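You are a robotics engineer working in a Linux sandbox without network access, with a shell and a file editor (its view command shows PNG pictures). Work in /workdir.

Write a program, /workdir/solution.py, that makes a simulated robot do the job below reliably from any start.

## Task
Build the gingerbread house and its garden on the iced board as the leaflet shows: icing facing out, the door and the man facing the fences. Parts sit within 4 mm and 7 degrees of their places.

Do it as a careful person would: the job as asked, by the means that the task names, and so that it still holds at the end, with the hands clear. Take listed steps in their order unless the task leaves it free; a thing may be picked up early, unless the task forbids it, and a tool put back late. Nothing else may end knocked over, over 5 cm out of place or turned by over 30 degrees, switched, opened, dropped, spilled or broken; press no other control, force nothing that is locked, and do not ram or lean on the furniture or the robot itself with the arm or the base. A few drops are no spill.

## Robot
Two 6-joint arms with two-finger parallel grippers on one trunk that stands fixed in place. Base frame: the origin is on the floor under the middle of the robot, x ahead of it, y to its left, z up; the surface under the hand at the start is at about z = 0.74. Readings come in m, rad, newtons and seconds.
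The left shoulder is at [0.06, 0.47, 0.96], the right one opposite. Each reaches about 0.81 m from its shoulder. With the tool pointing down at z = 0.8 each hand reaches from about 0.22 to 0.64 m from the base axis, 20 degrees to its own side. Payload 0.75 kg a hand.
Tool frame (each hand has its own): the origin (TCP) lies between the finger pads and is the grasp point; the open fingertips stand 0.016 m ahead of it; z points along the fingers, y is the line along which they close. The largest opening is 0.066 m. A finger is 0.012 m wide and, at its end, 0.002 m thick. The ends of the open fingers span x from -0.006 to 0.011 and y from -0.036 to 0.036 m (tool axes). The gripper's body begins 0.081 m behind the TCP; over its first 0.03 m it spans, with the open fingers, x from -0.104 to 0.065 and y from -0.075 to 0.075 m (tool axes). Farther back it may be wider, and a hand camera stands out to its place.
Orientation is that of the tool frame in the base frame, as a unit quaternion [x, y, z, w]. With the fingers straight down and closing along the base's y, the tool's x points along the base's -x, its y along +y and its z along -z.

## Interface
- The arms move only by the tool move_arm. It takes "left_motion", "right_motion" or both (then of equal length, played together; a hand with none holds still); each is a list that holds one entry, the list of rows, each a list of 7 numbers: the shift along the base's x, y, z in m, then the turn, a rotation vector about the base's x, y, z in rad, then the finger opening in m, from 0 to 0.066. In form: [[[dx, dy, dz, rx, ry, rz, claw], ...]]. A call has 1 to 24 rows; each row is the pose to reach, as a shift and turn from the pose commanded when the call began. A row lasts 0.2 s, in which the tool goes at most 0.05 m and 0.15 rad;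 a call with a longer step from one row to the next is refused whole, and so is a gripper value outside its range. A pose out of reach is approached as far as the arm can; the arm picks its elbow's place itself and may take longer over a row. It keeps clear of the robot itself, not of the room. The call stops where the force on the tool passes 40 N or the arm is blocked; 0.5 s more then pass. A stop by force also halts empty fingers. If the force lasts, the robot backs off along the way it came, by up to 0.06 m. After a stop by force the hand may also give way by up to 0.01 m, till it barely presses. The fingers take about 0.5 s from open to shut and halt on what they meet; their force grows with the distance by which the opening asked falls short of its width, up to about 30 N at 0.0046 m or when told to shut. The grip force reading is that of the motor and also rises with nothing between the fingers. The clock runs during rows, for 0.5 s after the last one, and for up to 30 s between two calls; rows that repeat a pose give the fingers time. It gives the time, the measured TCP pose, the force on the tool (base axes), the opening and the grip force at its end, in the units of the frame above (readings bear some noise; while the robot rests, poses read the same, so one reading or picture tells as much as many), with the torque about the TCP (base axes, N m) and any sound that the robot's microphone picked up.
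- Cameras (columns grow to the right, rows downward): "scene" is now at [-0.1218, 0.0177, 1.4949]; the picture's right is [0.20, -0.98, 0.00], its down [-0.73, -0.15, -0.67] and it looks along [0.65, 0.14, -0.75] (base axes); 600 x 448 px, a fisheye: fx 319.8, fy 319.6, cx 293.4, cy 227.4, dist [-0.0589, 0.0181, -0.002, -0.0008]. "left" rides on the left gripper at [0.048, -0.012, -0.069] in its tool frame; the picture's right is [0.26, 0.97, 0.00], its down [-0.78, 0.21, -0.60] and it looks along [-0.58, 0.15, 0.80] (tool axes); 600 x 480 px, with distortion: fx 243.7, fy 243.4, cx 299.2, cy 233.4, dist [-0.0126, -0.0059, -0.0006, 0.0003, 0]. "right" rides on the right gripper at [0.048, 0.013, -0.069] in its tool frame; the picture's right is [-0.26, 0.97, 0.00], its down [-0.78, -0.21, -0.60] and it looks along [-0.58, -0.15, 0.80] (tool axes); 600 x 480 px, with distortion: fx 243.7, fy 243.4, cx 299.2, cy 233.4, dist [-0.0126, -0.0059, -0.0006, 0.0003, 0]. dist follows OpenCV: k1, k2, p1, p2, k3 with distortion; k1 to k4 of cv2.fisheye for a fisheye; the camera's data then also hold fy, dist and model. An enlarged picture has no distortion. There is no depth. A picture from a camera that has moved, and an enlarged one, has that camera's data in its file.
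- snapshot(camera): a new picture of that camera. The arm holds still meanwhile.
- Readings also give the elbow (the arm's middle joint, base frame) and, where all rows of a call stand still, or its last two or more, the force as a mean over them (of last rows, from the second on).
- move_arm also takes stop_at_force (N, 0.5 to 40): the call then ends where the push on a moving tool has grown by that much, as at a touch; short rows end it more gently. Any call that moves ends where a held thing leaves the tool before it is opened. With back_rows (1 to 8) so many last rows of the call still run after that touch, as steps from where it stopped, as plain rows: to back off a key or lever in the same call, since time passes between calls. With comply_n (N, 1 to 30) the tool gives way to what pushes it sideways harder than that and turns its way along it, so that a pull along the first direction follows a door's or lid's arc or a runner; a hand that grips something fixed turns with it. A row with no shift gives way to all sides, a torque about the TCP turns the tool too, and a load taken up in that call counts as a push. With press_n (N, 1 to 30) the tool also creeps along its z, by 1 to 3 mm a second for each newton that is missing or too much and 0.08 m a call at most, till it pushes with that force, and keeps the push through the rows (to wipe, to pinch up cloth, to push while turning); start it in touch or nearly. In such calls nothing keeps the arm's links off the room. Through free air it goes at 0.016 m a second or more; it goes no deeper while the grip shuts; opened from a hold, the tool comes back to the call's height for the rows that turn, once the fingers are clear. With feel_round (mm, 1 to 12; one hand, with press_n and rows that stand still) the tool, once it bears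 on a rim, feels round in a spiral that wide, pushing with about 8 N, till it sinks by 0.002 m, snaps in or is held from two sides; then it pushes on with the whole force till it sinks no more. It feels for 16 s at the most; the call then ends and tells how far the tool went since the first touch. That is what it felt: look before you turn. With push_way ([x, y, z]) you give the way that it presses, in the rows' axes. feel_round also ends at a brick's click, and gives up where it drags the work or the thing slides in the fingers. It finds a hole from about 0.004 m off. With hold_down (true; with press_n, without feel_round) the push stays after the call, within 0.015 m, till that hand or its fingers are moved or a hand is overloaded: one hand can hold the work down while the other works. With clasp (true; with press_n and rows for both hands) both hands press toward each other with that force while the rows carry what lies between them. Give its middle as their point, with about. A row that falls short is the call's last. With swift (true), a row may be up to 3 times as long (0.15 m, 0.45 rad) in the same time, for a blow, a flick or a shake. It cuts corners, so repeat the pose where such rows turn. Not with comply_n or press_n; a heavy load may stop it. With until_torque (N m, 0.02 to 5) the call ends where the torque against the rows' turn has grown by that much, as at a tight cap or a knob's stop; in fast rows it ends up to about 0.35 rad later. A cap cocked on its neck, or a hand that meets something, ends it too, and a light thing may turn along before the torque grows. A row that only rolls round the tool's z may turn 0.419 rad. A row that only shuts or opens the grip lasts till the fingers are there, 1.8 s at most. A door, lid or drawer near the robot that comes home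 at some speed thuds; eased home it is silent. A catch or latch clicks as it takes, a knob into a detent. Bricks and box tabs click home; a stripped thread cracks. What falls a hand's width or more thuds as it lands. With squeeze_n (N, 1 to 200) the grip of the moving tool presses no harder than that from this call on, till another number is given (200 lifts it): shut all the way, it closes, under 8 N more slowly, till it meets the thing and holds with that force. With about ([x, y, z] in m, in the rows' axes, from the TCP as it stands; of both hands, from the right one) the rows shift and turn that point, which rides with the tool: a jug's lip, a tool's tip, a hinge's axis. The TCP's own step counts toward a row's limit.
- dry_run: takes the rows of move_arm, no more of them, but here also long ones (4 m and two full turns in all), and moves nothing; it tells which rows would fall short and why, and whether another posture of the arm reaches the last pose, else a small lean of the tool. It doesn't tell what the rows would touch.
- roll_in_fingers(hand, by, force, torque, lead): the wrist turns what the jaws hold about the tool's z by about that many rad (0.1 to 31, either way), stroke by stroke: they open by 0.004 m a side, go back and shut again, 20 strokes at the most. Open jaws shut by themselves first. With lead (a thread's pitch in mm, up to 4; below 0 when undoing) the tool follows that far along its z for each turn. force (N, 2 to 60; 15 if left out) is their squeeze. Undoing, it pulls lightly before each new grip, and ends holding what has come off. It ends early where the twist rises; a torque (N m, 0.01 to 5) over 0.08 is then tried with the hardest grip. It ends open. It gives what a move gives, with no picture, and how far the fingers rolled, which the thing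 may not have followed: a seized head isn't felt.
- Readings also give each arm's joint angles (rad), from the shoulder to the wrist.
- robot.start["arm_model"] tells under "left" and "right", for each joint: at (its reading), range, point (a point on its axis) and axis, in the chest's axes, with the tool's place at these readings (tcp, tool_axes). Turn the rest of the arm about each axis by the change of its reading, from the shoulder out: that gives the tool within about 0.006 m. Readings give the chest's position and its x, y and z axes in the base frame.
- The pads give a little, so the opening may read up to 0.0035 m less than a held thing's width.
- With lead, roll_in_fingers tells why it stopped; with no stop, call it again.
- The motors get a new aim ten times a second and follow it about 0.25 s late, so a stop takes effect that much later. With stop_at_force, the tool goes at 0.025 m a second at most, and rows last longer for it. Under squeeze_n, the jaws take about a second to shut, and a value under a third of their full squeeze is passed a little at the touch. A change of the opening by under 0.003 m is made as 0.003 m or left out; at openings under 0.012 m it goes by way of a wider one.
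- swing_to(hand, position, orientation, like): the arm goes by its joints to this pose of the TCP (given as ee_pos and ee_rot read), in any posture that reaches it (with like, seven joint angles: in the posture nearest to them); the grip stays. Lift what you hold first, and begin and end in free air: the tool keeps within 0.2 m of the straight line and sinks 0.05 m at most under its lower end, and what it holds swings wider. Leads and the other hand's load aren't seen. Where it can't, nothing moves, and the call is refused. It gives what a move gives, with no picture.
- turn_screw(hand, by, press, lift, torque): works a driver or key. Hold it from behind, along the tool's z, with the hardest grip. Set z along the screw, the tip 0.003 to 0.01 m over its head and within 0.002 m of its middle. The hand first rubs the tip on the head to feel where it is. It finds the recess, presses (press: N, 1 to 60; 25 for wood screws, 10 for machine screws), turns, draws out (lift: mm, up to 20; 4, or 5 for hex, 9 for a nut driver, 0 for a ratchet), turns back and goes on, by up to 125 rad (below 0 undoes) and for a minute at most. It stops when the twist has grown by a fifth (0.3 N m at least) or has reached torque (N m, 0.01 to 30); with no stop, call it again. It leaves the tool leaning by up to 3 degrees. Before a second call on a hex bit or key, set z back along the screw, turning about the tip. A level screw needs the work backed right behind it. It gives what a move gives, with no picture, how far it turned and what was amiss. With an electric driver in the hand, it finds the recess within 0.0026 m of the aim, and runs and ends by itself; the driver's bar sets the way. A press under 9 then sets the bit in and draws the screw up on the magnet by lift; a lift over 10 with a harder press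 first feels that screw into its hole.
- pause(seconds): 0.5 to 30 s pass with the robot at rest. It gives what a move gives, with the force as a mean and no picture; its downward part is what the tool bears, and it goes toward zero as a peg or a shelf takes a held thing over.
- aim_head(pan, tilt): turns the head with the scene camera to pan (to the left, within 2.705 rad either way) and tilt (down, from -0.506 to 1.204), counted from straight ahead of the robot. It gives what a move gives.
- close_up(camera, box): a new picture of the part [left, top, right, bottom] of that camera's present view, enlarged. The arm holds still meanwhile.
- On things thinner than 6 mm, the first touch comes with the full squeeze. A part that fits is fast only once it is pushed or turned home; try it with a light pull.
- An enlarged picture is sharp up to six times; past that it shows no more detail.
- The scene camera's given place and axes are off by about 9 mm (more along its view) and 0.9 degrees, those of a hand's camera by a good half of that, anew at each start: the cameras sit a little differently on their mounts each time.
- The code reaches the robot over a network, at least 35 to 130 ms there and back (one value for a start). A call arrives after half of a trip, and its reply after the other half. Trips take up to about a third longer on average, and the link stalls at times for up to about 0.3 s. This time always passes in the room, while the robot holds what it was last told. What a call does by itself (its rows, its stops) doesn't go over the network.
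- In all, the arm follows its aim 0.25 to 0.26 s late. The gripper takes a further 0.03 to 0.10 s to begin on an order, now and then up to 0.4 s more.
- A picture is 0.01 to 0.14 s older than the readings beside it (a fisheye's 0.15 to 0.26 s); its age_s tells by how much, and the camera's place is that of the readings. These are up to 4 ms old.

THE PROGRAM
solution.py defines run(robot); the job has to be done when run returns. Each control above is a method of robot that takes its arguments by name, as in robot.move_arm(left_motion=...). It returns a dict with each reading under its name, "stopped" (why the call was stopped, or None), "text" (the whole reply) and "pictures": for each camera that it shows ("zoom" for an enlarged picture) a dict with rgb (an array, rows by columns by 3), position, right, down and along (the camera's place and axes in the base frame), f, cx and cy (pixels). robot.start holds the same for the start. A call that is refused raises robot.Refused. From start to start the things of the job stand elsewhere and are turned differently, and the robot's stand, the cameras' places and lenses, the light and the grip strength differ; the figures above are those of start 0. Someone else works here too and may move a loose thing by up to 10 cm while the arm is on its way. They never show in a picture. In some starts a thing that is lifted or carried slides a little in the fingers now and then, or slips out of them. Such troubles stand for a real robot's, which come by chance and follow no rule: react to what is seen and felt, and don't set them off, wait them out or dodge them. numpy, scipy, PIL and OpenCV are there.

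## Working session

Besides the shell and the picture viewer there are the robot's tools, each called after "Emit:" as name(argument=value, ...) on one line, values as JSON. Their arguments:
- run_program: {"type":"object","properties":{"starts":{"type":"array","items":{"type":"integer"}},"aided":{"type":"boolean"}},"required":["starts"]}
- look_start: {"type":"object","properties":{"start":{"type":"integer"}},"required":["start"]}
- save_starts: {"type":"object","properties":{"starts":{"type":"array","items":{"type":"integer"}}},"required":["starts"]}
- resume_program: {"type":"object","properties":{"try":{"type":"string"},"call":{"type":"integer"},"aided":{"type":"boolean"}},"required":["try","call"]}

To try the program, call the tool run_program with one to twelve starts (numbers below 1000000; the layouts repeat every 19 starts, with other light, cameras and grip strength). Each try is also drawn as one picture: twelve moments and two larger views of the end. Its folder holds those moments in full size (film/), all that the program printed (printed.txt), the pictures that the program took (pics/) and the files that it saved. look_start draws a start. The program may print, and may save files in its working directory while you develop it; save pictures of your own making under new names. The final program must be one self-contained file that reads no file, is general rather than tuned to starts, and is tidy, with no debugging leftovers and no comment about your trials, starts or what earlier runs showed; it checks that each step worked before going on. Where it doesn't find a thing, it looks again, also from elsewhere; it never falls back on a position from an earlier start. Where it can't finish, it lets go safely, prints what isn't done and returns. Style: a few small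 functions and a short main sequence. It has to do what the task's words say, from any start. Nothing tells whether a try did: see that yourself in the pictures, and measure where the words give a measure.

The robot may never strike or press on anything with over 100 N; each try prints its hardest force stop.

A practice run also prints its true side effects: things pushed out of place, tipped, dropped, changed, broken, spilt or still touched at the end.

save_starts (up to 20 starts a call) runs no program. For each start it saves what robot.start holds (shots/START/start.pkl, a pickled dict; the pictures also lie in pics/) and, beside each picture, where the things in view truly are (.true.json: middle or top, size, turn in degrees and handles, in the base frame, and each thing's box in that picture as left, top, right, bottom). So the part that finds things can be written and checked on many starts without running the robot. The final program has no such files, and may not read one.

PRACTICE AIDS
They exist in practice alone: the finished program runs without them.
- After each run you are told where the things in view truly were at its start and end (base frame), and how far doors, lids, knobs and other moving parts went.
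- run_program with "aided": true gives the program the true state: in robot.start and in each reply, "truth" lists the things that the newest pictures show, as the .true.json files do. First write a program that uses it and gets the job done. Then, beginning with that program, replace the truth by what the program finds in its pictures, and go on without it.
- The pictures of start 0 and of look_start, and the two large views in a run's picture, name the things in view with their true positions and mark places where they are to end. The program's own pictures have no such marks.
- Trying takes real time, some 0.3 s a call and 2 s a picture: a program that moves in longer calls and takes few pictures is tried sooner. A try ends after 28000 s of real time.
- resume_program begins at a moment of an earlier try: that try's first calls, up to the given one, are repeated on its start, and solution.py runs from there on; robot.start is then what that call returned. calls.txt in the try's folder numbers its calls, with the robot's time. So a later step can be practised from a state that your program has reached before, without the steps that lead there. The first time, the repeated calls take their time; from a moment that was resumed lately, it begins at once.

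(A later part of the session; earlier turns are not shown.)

```bash
cd /workdir && ls && wc -l src/*.py && ls old && cat /tmp/ed.py && cp -r src old/src_4 && cat src/a_geo.py
```

```text
dev
lay.py
lay.txt
mont.py
old
pics
runs
shots
solution.py
src
start0
   242 src/a_geo.py
   274 src/b_shapes.py
   348 src/c_eye.py
   228 src/d_arm.py
   199 src/e_world.py
   206 src/f_plan.py
   462 src/g_skills.py
  1959 total
ba2.pkl
ba4.pkl
ba5.pkl
explore_solution.py
o1.txt
o2.txt
src_0
src_1
src_2
src_3
t1.py
t10.py
t11.py
t12.py
t13.py
t14.py
t15.py
t16.py
t17.py
t2.py
t3.py
t4.py
t5.py
t6.py
t7.py
t8.py
t9.py
import re
def sub(f,a,b,n=1):
    p='/workdir/src/'+f; s=open(p).read(); assert s.count(a)>=1,(f,a); assert n==0 or s.count(a)==n,(f,a,s.count(a)); open(p,'w').write(s.replace(a,b))
def cut(f,a,b,new):
    p='/workdir/src/'+f; s=open(p).read(); i=s.index(a); j=s.index(b,i) if b else len(s); open(p,'w').write(s[:i]+new+s[j:])
"""Builds the gingerbread house and its garden.

Models of the parts are matched to the pictures. A Kalman filter turns the matches into the poses of the parts
and the errors of the arms and cameras. For each part a planner then picks grips, with a hand-over or a stop on
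the way where one arm can't do it all, and each step is checked before the next is planned.
"""
import functools
import itertools
from collections import namedtuple

import cv2
import numpy as np
from scipy.linalg import block_diag
from scipy.sparse.csgraph import dijkstra
from scipy.spatial import ConvexHull
from scipy.spatial.distance import cdist
from scipy.spatial.transform import Rotation

MM, DEG = 0.001, np.pi / 180
X, Y, Z = np.eye(3)
HERE = np.eye(4)
TABLE = 0.74


class Trouble(Exception):
    """A step didn't go as planned."""


# ---------------------------------------------------------------- poses (4 x 4) and twists (shift, turn)

def norm(v):
    return np.linalg.norm(v, axis=-1)


def unit(v):
    return np.asarray(v, float) / np.maximum(norm(v), 1e-12)[..., None]


def rot(v):
    return cv2.Rodrigues(np.asarray(v, float))[0]


def rotvec(R):
    return Rotation.from_matrix(R).as_rotvec()


def pose(p=(0, 0, 0), R=np.eye(3)):
    T = np.eye(4)
    T[:3, :3], T[:3, 3] = R, p
    return T


def at(x=0, y=0, z=0, yaw=0):
    """A pose given in mm and degrees."""
    return pose(np.array([x, y, z]) * MM, rot(Z * yaw * DEG))


def turn(axis, angles):
    """The poses that are turned by these angles about the axis 0, 1 or 2."""
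    T = np.tile(HERE, (*np.shape(angles), 1, 1))
    i, j = (axis + 1) % 3, (axis + 2) % 3
    T[..., i, i] = T[..., j, j] = np.cos(angles)
    T[..., j, i], T[..., i, j] = np.sin(angles), -np.sin(angles)
    return T


def inv(T):
    return np.linalg.inv(T)


def apply(T, points):
    """Points carried by a pose, or by each of a row of poses."""
    return np.asarray(points) @ T[..., :3, :3].swapaxes(-1, -2) + (T[:3, 3] if T.ndim == 2 else T[:, None, :3, 3])


def axes(z, y):
    """The axes with this z, and with y as near to this y as can be."""
    z = unit(z)
    y = unit(np.asarray(y) - z * np.dot(y, z))
    return np.column_stack([np.cross(y, z), y, z])


def nudge(twist):
    return pose(twist[:3], rot(twist[3:]))


def twist_of(T):
    return np.r_[T[:3, 3], rotvec(T[:3, :3])]


def adjoint(T):
    """Carries a twist from the frame T into the frame that T is given in."""
    R = T[:3, :3]
    return np.block([[R, np.cross(T[:3, 3], R.T).T], [np.zeros((3, 3)), R]])


def spread(mm, degrees, T=HERE):
    """The covariance of a twist that has these standard deviations in the frame T."""
    root = adjoint(T) * np.r_[np.broadcast_to(mm, 3) * MM, np.broadcast_to(degrees, 3) * DEG]
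    return root @ root.T


def step_between(A, B):
    """The shift and the turn, in the base's axes, that lead from one pose to another."""
    return np.r_[B[:3, 3] - A[:3, 3], rotvec(B[:3, :3] @ A[:3, :3].T)]


def blend(A, B, share):
    step = share * step_between(A, B)
    return pose(A[:3, 3] + step[:3], rot(step[3:]) @ A[:3, :3])


# ---------------------------------------------------------------- solids made of coloured convex pieces

class Solid:
    def __init__(self, pieces):
        """pieces: pairs of corner points in mm and a colour."""
        self.hulls, edges, corners = [], [], []
        for points, _ in pieces:
            hull = ConvexHull(np.asarray(points, float) * MM)
            base = sum(map(len, corners))
            corners.append(hull.points)
            self.hulls.append(hull.equations[np.unique(hull.equations.round(6), axis=0, return_index=True)[1]])
            for i, k in itertools.product(range(len(hull.simplices)), range(3)):
                j = hull.neighbors[i, k]
                if i < j and hull.equations[i, :3] @ hull.equations[j, :3] < 0.9999:
                    edges.append((np.delete(hull.simplices[i], k) + base, hull.equations[[i, j]]))
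        self.corners, self.planes = np.vstack(corners), np.vstack(self.hulls)
        self.counts = np.array([len(planes) for planes in self.hulls])
        self.colours = np.array([colour for _, colour in pieces], float)
        self.ends, self.faces = (np.array(v) for v in zip(*edges))
        self.low, self.high = (np.array([f(c, 0) for c in corners]) for f in (np.min, np.max))
        self.centre = (self.low.min(0) + self.high.max(0)) / 2
        self.radius = norm(self.corners - self.centre).max()

    def points(self):
        """Points strewn along the edges."""
        gap = max(4 * MM, self.radius / 14)
        points = np.vstack([np.linspace(a, b, int(norm(b - a) / gap) + 2) for a, b in self.corners[self.ends]])
        points = points[np.argsort(-norm(points - self.centre))]
        return points[np.unique((points / (0.7 * gap)).round(), axis=0, return_index=True)[1]]

    def skin(self):
        """Points strewn over the surface; their normals, as long as their shares of it are large; their colours."""
        grid, found = np.stack(np.meshgrid(*[np.linspace(-1, 1, 23) * self.radius] * 2, [-9]), -1).reshape(-1, 3), []
        for way in (*np.eye(3), *-np.eye(3)):
            eye, rays = self.centre + 9 * way, grid @ (axes(way, np.roll(way, 1)) @ rot(0.2 * Z)).T
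            depth, normal, colour = self.cast(eye, rays)
            hit = normal @ way > 0.6
            found.append((eye + rays[hit] * depth[hit, None], normal[hit] / (normal[hit] @ way)[:, None], colour[hit]))
        return [np.vstack(column) for column in zip(*found)]

    def cast(self, eye, rays):
        """For rays from the eye: how far along them the solid is hit, and the normal and colour there."""
        depth, normal, colour = np.full(len(rays), np.inf), np.zeros(rays.shape), np.zeros(rays.shape)
        near = np.flatnonzero(norm(np.cross(rays, self.centre - eye)) < self.radius * norm(rays))
        enter, leave = 0, np.inf
        for k in range(3):
            a, b = (np.outer(1 / (rays[near, k] + 1e-12), v[:, k] - eye[k]) for v in (self.low, self.high))
            enter, leave = np.maximum(enter, np.minimum(a, b)), np.minimum(leave, np.maximum(a, b))
        ray, piece = np.nonzero(enter <= leave)
        if not len(ray):
            return depth, normal, colour
        ray, counts = near[ray], self.counts[piece]
        first = np.cumsum(counts) - counts
        index = np.repeat(np.cumsum(self.counts)[piece] - counts - first, counts) + np.arange(counts.sum())
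        planes = self.planes[index]
        slope = np.einsum('ij,ij->i', planes[:, :3], np.repeat(rays[ray], counts, 0)) + 1e-12
        t = -(planes[:, :3] @ eye + planes[:, 3]) / slope
        enter = np.maximum.reduceat(np.where(slope < 0, t, -np.inf), first)
        leave = np.minimum.reduceat(np.where(slope > 0, t, np.inf), first)
        face = np.maximum.reduceat(np.where(t == np.repeat(enter, counts), index, 0), first)
        hits = np.flatnonzero((enter < leave) & (enter > 0))
        hits = hits[np.argsort(-enter[hits])]
        depth[ray[hits]], normal[ray[hits]] = enter[hits], self.planes[face[hits], :3]
        colour[ray[hits]] = self.colours[piece[hits]]
        return depth, normal, colour

    def lines(self, eye):
        """The edges that can show from the eye: outlines of the pieces, and creases that face it."""
        facing = self.faces[:, :, :3] @ eye + self.faces[:, :, 3] > 0
        crease = np.einsum('ij,ij->i', self.faces[:, 0, :3], self.faces[:, 1, :3]) < 0.85
        return self.ends[(facing[:, 0] != facing[:, 1]) | (facing[:, 0] & crease)]

    def distance(self, points, within):
        """A lower bound of each point's distance from the solid, worked out up to `within`."""
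        def inside(p, low, high):
            return np.flatnonzero(functools.reduce(np.logical_and, (
                np.abs(p[:, k] - (low[k] + high[k]) / 2) < (high[k] - low[k]) / 2 + within for k in range(3))))

        result = np.full(len(points), float(within))
        near = inside(points, self.low.min(0), self.high.max(0))
        points = points[near]
        for planes, low, high in zip(self.hulls, self.low, self.high) if len(near) else ():
            close = inside(points, low, high)
            if len(close):
                boxed = norm(points[close] - points[close].clip(low, high))
                sided = (planes[:, :3] @ points[close].T + planes[:, 3:]).max(0)
                result[near[close]] = np.minimum(result[near[close]], np.where(boxed > 0, np.maximum(boxed, sided), sided))
        return result


def clearance(solid, poses, others, within, room=None):
    """How near a solid comes to the others (solid, pose) at each of its poses, or the lesser `room` known."""
    room = np.full(len(poses), float(within)) if room is None else room.copy()
    for other, T in others:
        local = inv(T) @ poses
        reach = solid.radius + within
        near = np.flatnonzero((other.distance(apply(local, [solid.centre])[:, 0], reach) < reach) & (room > 0))
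        for batch in np.array_split(near, len(near) // 100 + 1) if len(near) else ():
            for a, b, between in (solid, other, local[batch]), (other, solid, inv(local[batch])):
                gaps = b.distance(apply(between, a.points).reshape(-1, 3), within)
                room[batch] = np.minimum(room[batch], gaps.reshape(len(batch), -1).min(1))
    return room


def box(x0, x1, y0, y1, z0, z1):
    return np.array(list(itertools.product((x0, x1), (y0, y1), (z0, z1))), float)


def slab(outline, y0=-4, y1=4):
    """A convex outline (x, z), drawn out along y."""
    return np.array([(x, y, z) for x, z in outline for y in (y0, y1)], float)


def arc(x, y, r, start=0, end=360, n=16):
    return [(x + r * np.cos(a), y + r * np.sin(a)) for a in np.linspace(start, end, n + 1) * DEG]


def lathe(x, y, profile, n=20):
    """A convex profile (radius, z), turned about the upright through x, y."""
    return np.array([(*p, z) for r, z in profile for p in arc(x, y, r, n=n)[1:]])


def both_sides(outline):
    return [(side * x, z) for x, z in outline for side in (1, -1)]


def mirrored(points):
    return [np.asarray(points, float) * (side, 1, 1) for side in (1, -1)]
```

```bash
cd /workdir && cat src/b_shapes.py
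```

```text
# ---------------------------------------------------------------- the kit (mm; x to the right, y to the back, z up)

WALL, CLOTH, PLATE, ICING = (170, 165, 155), (88, 113, 136), (200, 203, 205), (236, 228, 214)
BISCUIT, WOOD, WAFER, COCOA = (178, 104, 55), (205, 165, 108), (200, 170, 100), (80, 45, 25)
RED, YELLOW, GREEN, BLUE = (180, 36, 42), (215, 168, 30), (45, 130, 48), (45, 95, 180)
PINK, PAPER, DARK, BLACK = (238, 175, 190), (205, 203, 197), (45, 32, 30), (42, 42, 42)
SPINS = turn(2, np.arange(0, 360, 15) * DEG)
LYING = turn(0, -90 * DEG)

# Where a part can be gripped: the point between the pads, the line along which they close, the width there,
# how far the fingertips reach past the point, and how much worse this grip is than the best.
Pinch = namedtuple('Pinch', 'point axis width depth cost')


class Kind:
    """body: its pieces; icing: pieces that only show; turns: the turns that leave it the same; rests: how a part
    can be laid down. A thing without pinches is steady: it always stands level on the table."""

    def __init__(self, name, body, icing=(), pinches=(), turns=HERE[None], rests=(LYING, HERE)):
        self.name, self.pinches, self.turns, self.steady = name, pinches, turns, not pinches
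        self.core, self.look = Solid(body), Solid([*body, *icing])
        self.round = len(turns) >= len(SPINS)
        self.rests = [pose([*-apply(T, self.core.centre)[:2], -apply(T, self.core.corners)[:, 2].min()]) @ T for T in rests]


def socket(x, y, half_x, base, colour, floor, half_y=4, wall=5.5, height=12.4):
    """A slot: four walls that are chamfered inside at the top, and its floor."""
    profile = (0.5, 0), (0.5, height - 2.4), (3, height), (0.5 + wall, height), (0.5 + wall, 0)
    corners = (1, 1), (1, -1), (-1, -1), (-1, 1), (1, 1)
    walls = [[(x + i * (half_x + out), y + j * (half_y + out), base + z) for out, z in profile for i, j in pair]
             for pair in itertools.pairwise(corners)]
    bottom = box(x - half_x - 0.5, x + half_x + 0.5, y - half_y - 0.5, y + half_y + 0.5, base - 1, base + 0.5)
    return [(points, colour) for points in walls] + [(bottom, floor)]


def sweet(x, y, z, r, colour):
    return lathe(x, y, [(0.8 * r, z), (r, z + 0.2 * r), (0.75 * r, z + 0.42 * r), (0.3 * r, z + 0.56 * r)], 12), colour


def stud(x, z, r, colour):
    """A sweet on a part's front."""
    return sweet(x, z, 4.1, r, colour)[0][:, [0, 2, 1]] * (1, -1, 1), colour


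def piping(path, r=1.3, colour=ICING):
    """A line of icing on a part's front."""
    section = (1, 0), (1, 0.5), (0.45, 1.1), (-0.45, 1.1), (-1, 0.5), (-1, 0)
    lines = [(a, b, unit(b - a)[::-1] * (r, -r)) for a, b in itertools.pairwise(np.array(path, float))]
    return [([(p[0] + s * n[0], -4 - h * r, p[1] + s * n[1]) for p in (a, b) for s, h in section], colour)
            for a, b, n in lines]


def by_faces(middle, points):
    """Pinches across a flat part's faces; they are the better, the nearer they lie over its middle."""
    return [Pinch((side * x, 0, z), Y, 8, 7, 0.02 * x + 0.01 * abs(z - middle))
            for x, z in points for side in ((1, -1) if x else (1,))]


def by_edges(x, z, axis, width, cost):
    return [Pinch((x, 0, z), axis, width, depth, cost + extra) for depth, extra in ((7, 0), (2, 1))]


def iced_board():
    def bevelled(x, y0, y1, z0, z1, bevel):
        return np.vstack([box(-x, x, y0, y1, z0, z1 - bevel), box(bevel - x, x - bevel, y0 + bevel, y1 - bevel, z0, z1)])

    body = [(bevelled(149.8, -111.8, 111.8, 0, 11.8, 1.2), PLATE), (bevelled(46.5, -6.5, 76.5, 11.8, 26.6, 2.5), ICING)]
    body += socket(0, 35, 55, 12, ICING, DARK, 50, 7, 14.5) + socket(0, -58, 14, 12, ICING, DARK)
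    for side in 1, -1:
        body += socket(side * 115, 60, 9, 12, ICING, DARK) + socket(side * 50, -94, 28, 12, ICING, DARK)
        body += [(lathe(side * 112, -40, [(13.6, 11.8), (7.9, 30.7)]), GREEN)]
    icing = [(s * ribbon + (0, 0, 5.2), RED) for s in (1, -1) for ribbon in (box(149.9, 150.7, -108, 108, -4, 4), box(-146, 146, 111.9, 112.7, -4, 4))]
    icing += [sweet(x, y, 11.8, 4.1, colour) for x, y, colour in
              ((-6, -78, RED), (5, -86, GREEN), (-5, -95, YELLOW), (5, -104, BLUE), (4, -40, PINK))]
    return Kind('iced board', body, icing)


def stand(name, half_x, half_y, slots, more=()):
    sockets = [piece for kind, x, y in slots for piece in socket(x, y, half_width(kind), 10, WOOD, (110, 80, 50))]
    return Kind(name, [(box(-half_x, half_x, -half_y, half_y, 0, 10), WOOD), *sockets, *more])


def half_width(kind):
    """Half the width of a flat part's foot."""
    return kind.core.corners[kind.core.corners[:, 2] < MM, 0].max() / MM


def gable(name, icing):
    down, out = unit([1, -1]), unit([1, 1])
    foot = np.array([0, APEX]) + PEG * down
    peg = slab([foot + s * w * down + h * out for w, h in ((6.4, -1), (6.4, 8), (4.8, 11.7)) for s in (1, -1)])
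    body = [slab([*both_sides([(55, 0), (55, APEX - 55)]), (0, APEX)]), *mirrored(peg)]
    border = piping([(-50.3, 18.2), (-50.3, 64.4), (0, 113.7), (50.3, 64.4), (50.3, 18.2)])
    pinches = by_faces(75, [(0, 104), (0, 78), (26, 78), (42, 54), (42, 28), (0, 12), (30, 12)])
    pinches += [pinch for s in (1, -1) for pinch in by_edges(s * (foot[0] + 3.5), foot[1] + 3.5, unit([s, 0, -1]), 13, 7)]
    return Kind(name, [(points, BISCUIT) for points in body], border + icing, pinches)


def door_gable():
    icing = [(slab([(15.2, 17.6), *arc(0, 48.5, 15.2, 0, 180, 8), (-15.2, 17.6)], -4.6, -3.9), RED)]
    icing += piping([(16.2, 18.2), *arc(0, 48.5, 16.2, 0, 180, 8), (-16.2, 18.2)]) + piping(arc(0, 86.8, 8, n=10), 1.8, GREEN)
    icing += [stud(x, 29 + 14.1 * k, 3.9, colour) for x in (33, -33) for k, colour in enumerate((YELLOW, GREEN, PINK))]
    return gable('door gable', icing)


def window_gable():
    icing = piping(arc(0, 58.6, 18)) + piping([(-18, 58.6), (18, 58.6)], 1.1) + piping([(0, 40.6), (0, 76.6)], 1.1)
    return gable('window gable', icing + [stud(0, 58.6, 3.6, YELLOW)] + [stud(x, 27, 3.9, BLUE) for x in (-30, -10, 10, 30)])


def side_wall():
    icing = [(box(x - 11, x + 11, -4.3, -3.9, 23, 47), YELLOW) for x in (-19, 19)]
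    for x, k in itertools.product((-19, 19), (-1, 0, 1)):
        icing += piping([(x - 11, 35 + 12 * k), (x + 11, 35 + 12 * k)], 1) + piping([(x + 11 * k, 23), (x + 11 * k, 47)], 1)
    pinches = by_faces(45, [(0, 50), (0, 34), (10, 56), (21, 56), (31, 55), (31, 28), (0, 12)]) + by_edges(0, 31.5, Z, 63, 5)
    return Kind('side wall', [(box(-41, 41, -4, 4, 0, 63), BISCUIT)], icing, pinches)


def tree():
    tiers = [(23.9, 18), (11.2, 40.3)], [(18.6, 40.3), (7.5, 60.7)], [(12.7, 60.7), (0.8, 85)]
    body = [(slab(both_sides(outline)), BISCUIT) for outline in ([(9, 0), (9, 18)], *tiers)]
    icing = [(slab(both_sides([(max(x - 1.1, 0.1), min(z, 83)) for x, z in tier]), -4.4, 4.4), GREEN) for tier in tiers]
    icing += [stud(x, z, 2.3, colour) for x, z, colour in ((-1, 65, RED), (5, 46, PINK), (-7, 29, YELLOW), (11, 24, RED))]
    return Kind('tree', body, icing, by_faces(48, [(0, 64), (0, 47), (0, 28), (10, 25), (0, 10)]) + by_edges(0, 9, X, 18, 3))


def man():
    outlines = (both_sides([(14, 0), (14, 8.5), (11, 35)]), arc(0, 58.3, 10.7)[1:],
                both_sides([(21.8, 35), (23, 44.7), (11, 46.8), (4, 48.8)]))
    icing = [stud(0, 24.8 + 8.1 * k, 2.5, colour) for k, colour in enumerate((RED, GREEN, RED))]
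    icing += [stud(x, 60.6, 1.6, ICING) for x in (-4, 4)] + piping(arc(0, 57.3, 5.5, 205, 335, 3), 1)
    pinches = by_faces(45, [(0, 58), (0, 41), (14, 40), (0, 16)])
    pinches += by_edges(0, 58.3, X, 21, 0.8) + by_edges(0, 41, X, 46, 1.2) + by_edges(0, 24, X, 24, 2)
    return Kind('man', [(slab(outline), BISCUIT) for outline in outlines], icing, pinches)


def fence():
    body = [box(-28, 28, -4, 4, 0, 30.2), *(slab([(x - 7, 30.2), (x + 7, 30.2), (x, 42)]) for x in (-21, -7, 7, 21))]
    icing = [(box(-26.4, 26.4, -4.2, 4.2, z - 1.9, z + 1.9), COCOA) for z in (19.4, 28.7)]
    pinches = by_faces(25, [(0, 25), (7, 27), (19, 26), (0, 10)]) + by_edges(0, 21, X, 56, 2)
    return Kind('fence', [(points, WAFER) for points in body], icing, pinches, SPINS[::12])


def roof():
    plate = mirrored(box(7.8, 47.5, -66, 66, 0, 8)) + [box(-7.8, 7.8, *y, 0, 8) for y in ((-66, -51), (-41, 41), (51, 66))]
    body = [(points, BISCUIT) for points in plate] + [(lathe(0, 0, [(10.9, 8), (10.9, 25.5), (9, 27.5)]), PINK)]
    icing = [sweet(s * 31, s * (2.5 - k) * 20.6, 8, 3.5, (YELLOW, GREEN, RED)[k % 3]) for s in (1, -1) for k in range(6)]
    pinches = [Pinch((0, 0, 20), T[:3, 0], 22, 7, 0) for T in SPINS[:12]]
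    pinches += [Pinch((x, y, 4), Z, 8, 6, 4) for x, y in ((36, 0), (24, 57), (-24, 57))]
    return Kind('roof', body, icing, pinches, SPINS[::12], [HERE])


def lollipop(name, colour):
    head = lathe(0, 0, [(r, 63.4 + z) for r, z in arc(0, 0, 11.4, -80, 80, 8)], 16)
    body = [(head, colour), (lathe(0, 0, [(12.3, 61.2), (12.3, 65.6)], 16), colour),
            (lathe(0, 0, [(1.1, 0), (2.2, 1.8), (2.2, 63)], 12), ICING)]
    pinches = [Pinch((0, 0, 63.4), rot(Y * slant * DEG) @ X, 24, 5, abs(slant) / 25) for slant in range(-54, 55, 18)]
    pinches += [Pinch((0, 0, z), X, 4.4, 4, 2.5) for z in (42, 24)]
    return Kind(name, body, (), pinches, SPINS, [turn(0, 81 * DEG)])


def candy_stick():
    pinches = [Pinch((0, 0, z), X, 13, 3.5, 0.03 * z) for z in (0, 22, 45)]
    body = [(lathe(0, 0, [(6.5, -63), (6.5, 63)]), (215, 208, 200))]
    return Kind('candy stick', body, (), pinches, np.vstack([SPINS, SPINS @ turn(0, np.pi)]), [LYING])


def candy_rest():
    blocks = [p for y in (-45, 45) for p in mirrored(slab([(0, 0), (16, 0), (16, 13), (6.6, 13), (0, 10)], y - 4, y + 4))]
    return Kind('candy rest', [(points, WOOD) for points in (box(-16, 16, -51.4, 51.4, 0, 4), *blocks)])


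def leaflet():
    sheet = apply(turn(0, -LEAN * DEG), box(-210, 210, 0, 2, 0, 303))
    return Kind('leaflet', [(sheet, PAPER)])


APEX, PEG, LEAN = 120.8, 48, 29
DOOR, WINDOW, SIDE, TREE, MAN, FENCE = door_gable(), window_gable(), side_wall(), tree(), man(), fence()
ROOF, CANDY = roof(), candy_stick()
LOLLIES = RED_LOLLY, YELLOW_LOLLY = lollipop('red lollipop', RED), lollipop('yellow lollipop', YELLOW)
WALL_SLOTS = (SIDE, 0, -105), (SIDE, 0, -35), (DOOR, 0, 35), (WINDOW, 0, 105)
TRIM_SLOTS = (FENCE, -42, -85), (FENCE, 42, -85), (MAN, 0, 0), (TREE, -42, 85), (TREE, 42, 85)
HOLDERS = [(lathe(x, 0, [(8.9, 10), (8.9, 26.4)]), WOOD) for x in (-64, 64)]
BOARD, LEAFLET = iced_board(), leaflet()

# The things that hold parts at first, with their parts.
STANDS = {
    stand('wall stand', 66, 125, WALL_SLOTS): [(kind, at(x, y, 10.5)) for kind, x, y in WALL_SLOTS],
    stand('trimmings stand', 88, 110, TRIM_SLOTS, HOLDERS): [(kind, at(x, y, 10.5)) for kind, x, y in TRIM_SLOTS],
    candy_rest(): [(CANDY, at(z=18.5) @ LYING)],
}
LOOSE = ROOF, ROOF, *LOLLIES

# A part's place on the board, and the way into it: the poses through which it comes, from the one in which it is
# let go back to the first. lean is how it is held there, and cost what that costs.
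Place = namedtuple('Place', 'kind local way lean cost', defaults=(HERE, 0))


def straight(kind, local, depth, way=Z):
    """A place that a part enters by a straight way, `depth` mm of it in touch."""
    return Place(kind, local, np.array([at(*way * height) @ local for height in (0, depth + 3, depth + 28)]))


def slot(kind, x, y, yaw=0):
    return straight(kind, at(x, y, 12.5, yaw), 14)


def between_gables(side):
    """A wall comes in from the side, askew. Its leading end is brought against one gable; then the other end fits."""
    local = at(side * 51, 35, 12.5, side * 90)
    return Place(SIDE, local, local @ [HERE, at(z=18), at(2.5, 0, 34), at(2.5, -8, 35, 8), at(-4, -8, 35, 8), at(-4, -25, 43, 8)])


def on_pegs(side):
    local = at(0, 35, 12.5 + APEX) @ turn(1, side * 45 * DEG) @ at(side * PEG)
    return straight(ROOF, local, 12, local[:3, 2])


def in_gumdrop(kind, side):
    return straight(kind, at(side * 112, -40, 13), 18)


def leanings(place):
    """The ways to fill a place. A wall that the hand can't reach upright is set into its groove leaning outward
    or inward; the opened fingers then push it upright, and it slides home."""
    yield place
    for angle in {SIDE: (6, 11, 16), DOOR: (4, -4), WINDOW: (4, -4)}.get(place.kind, ()):
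        rise, tilt = 0.62 * abs(angle), turn(0, angle * DEG)
        way = np.array([place.way[0] @ at(z=rise), *place.way[1:]]) @ tilt
        yield place._replace(way=way, lean=at(z=56 + rise) @ tilt @ at(z=-56), cost=1 + abs(angle) / 6)


STEPS = [
    [slot(WINDOW, 0, 81, 180), slot(DOOR, 0, -11)],
    [between_gables(-1), between_gables(1)],
    [on_pegs(1), on_pegs(-1)],
    [straight(CANDY, at(0, 35, 12.5 + APEX + 8) @ LYING, 6)],
    [slot(TREE, -115, 60), slot(TREE, 115, 60), in_gumdrop(RED_LOLLY, -1), in_gumdrop(YELLOW_LOLLY, 1)],
    [slot(MAN, 0, -58), slot(FENCE, -50, -94), slot(FENCE, 50, -94)],
]
YARD = straight(ROOF, at(0, -81, 24.4, 90), 5)  # a roof can lie on the empty front sockets


# ---------------------------------------------------------------- the robot's shape (mm)

TIP = 16.4


def finger_middle(z):
    """The tool's x of the fingers' middle line at the tool's z."""
    return 3.6 + 0.104 * (z - TIP)


@functools.cache
def fingers(gap, sections=2):
    stations = (TIP, 4.8, -0.6, 2.6), (-33.5, 19.3, 5.2, 25.4), (-48, 23.5, 6.2, 27), (-60, 24, 7.9, 27)
    rings = [[(finger_middle(z) + s * half, gap / 2 + y, z) for y in faces for s in (1, -1)] for z, half, *faces in stations]
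    return Solid([(np.vstack(part) * (1, side, 1), BLACK) for part in (rings[:2], rings[1:])[:sections] for side in (1, -1)])


def palm(side):
    pieces = (box(-22, 22, -76, 76, -104, -75), box(-20, 20, -45, 45, -76, -60), box(-40, 24, -45, 45, -140, -104),
              box(-118, -40, -24, 24, -142, -93), box(-38, 38, -42, 42, -215, -140))
    camera = box(20, 66, -12 * side - 10, -12 * side + 10, -104, -72)
    return Solid([(points, BLACK) for points in pieces]), Solid([(camera, BLACK)])


FOREARM = Solid([(box(-38, 38, -44, 44, -30, 310), BLACK)])
UPPER_ARM = Solid([(np.vstack([box(-40, 40, -50, 50, 0, 300), box(40, 95, -50, 50, 260, 335)]), BLACK)])
TRUNK = Solid([(points, BLACK) for points in (box(-200, 180, -620, 620, 700, 835), box(-200, 195, -620, 620, 700, 800),
                                              *(lathe(60, y, [(100, 835), (65, 1000)], 8) for y in (-470, 470)))])
```

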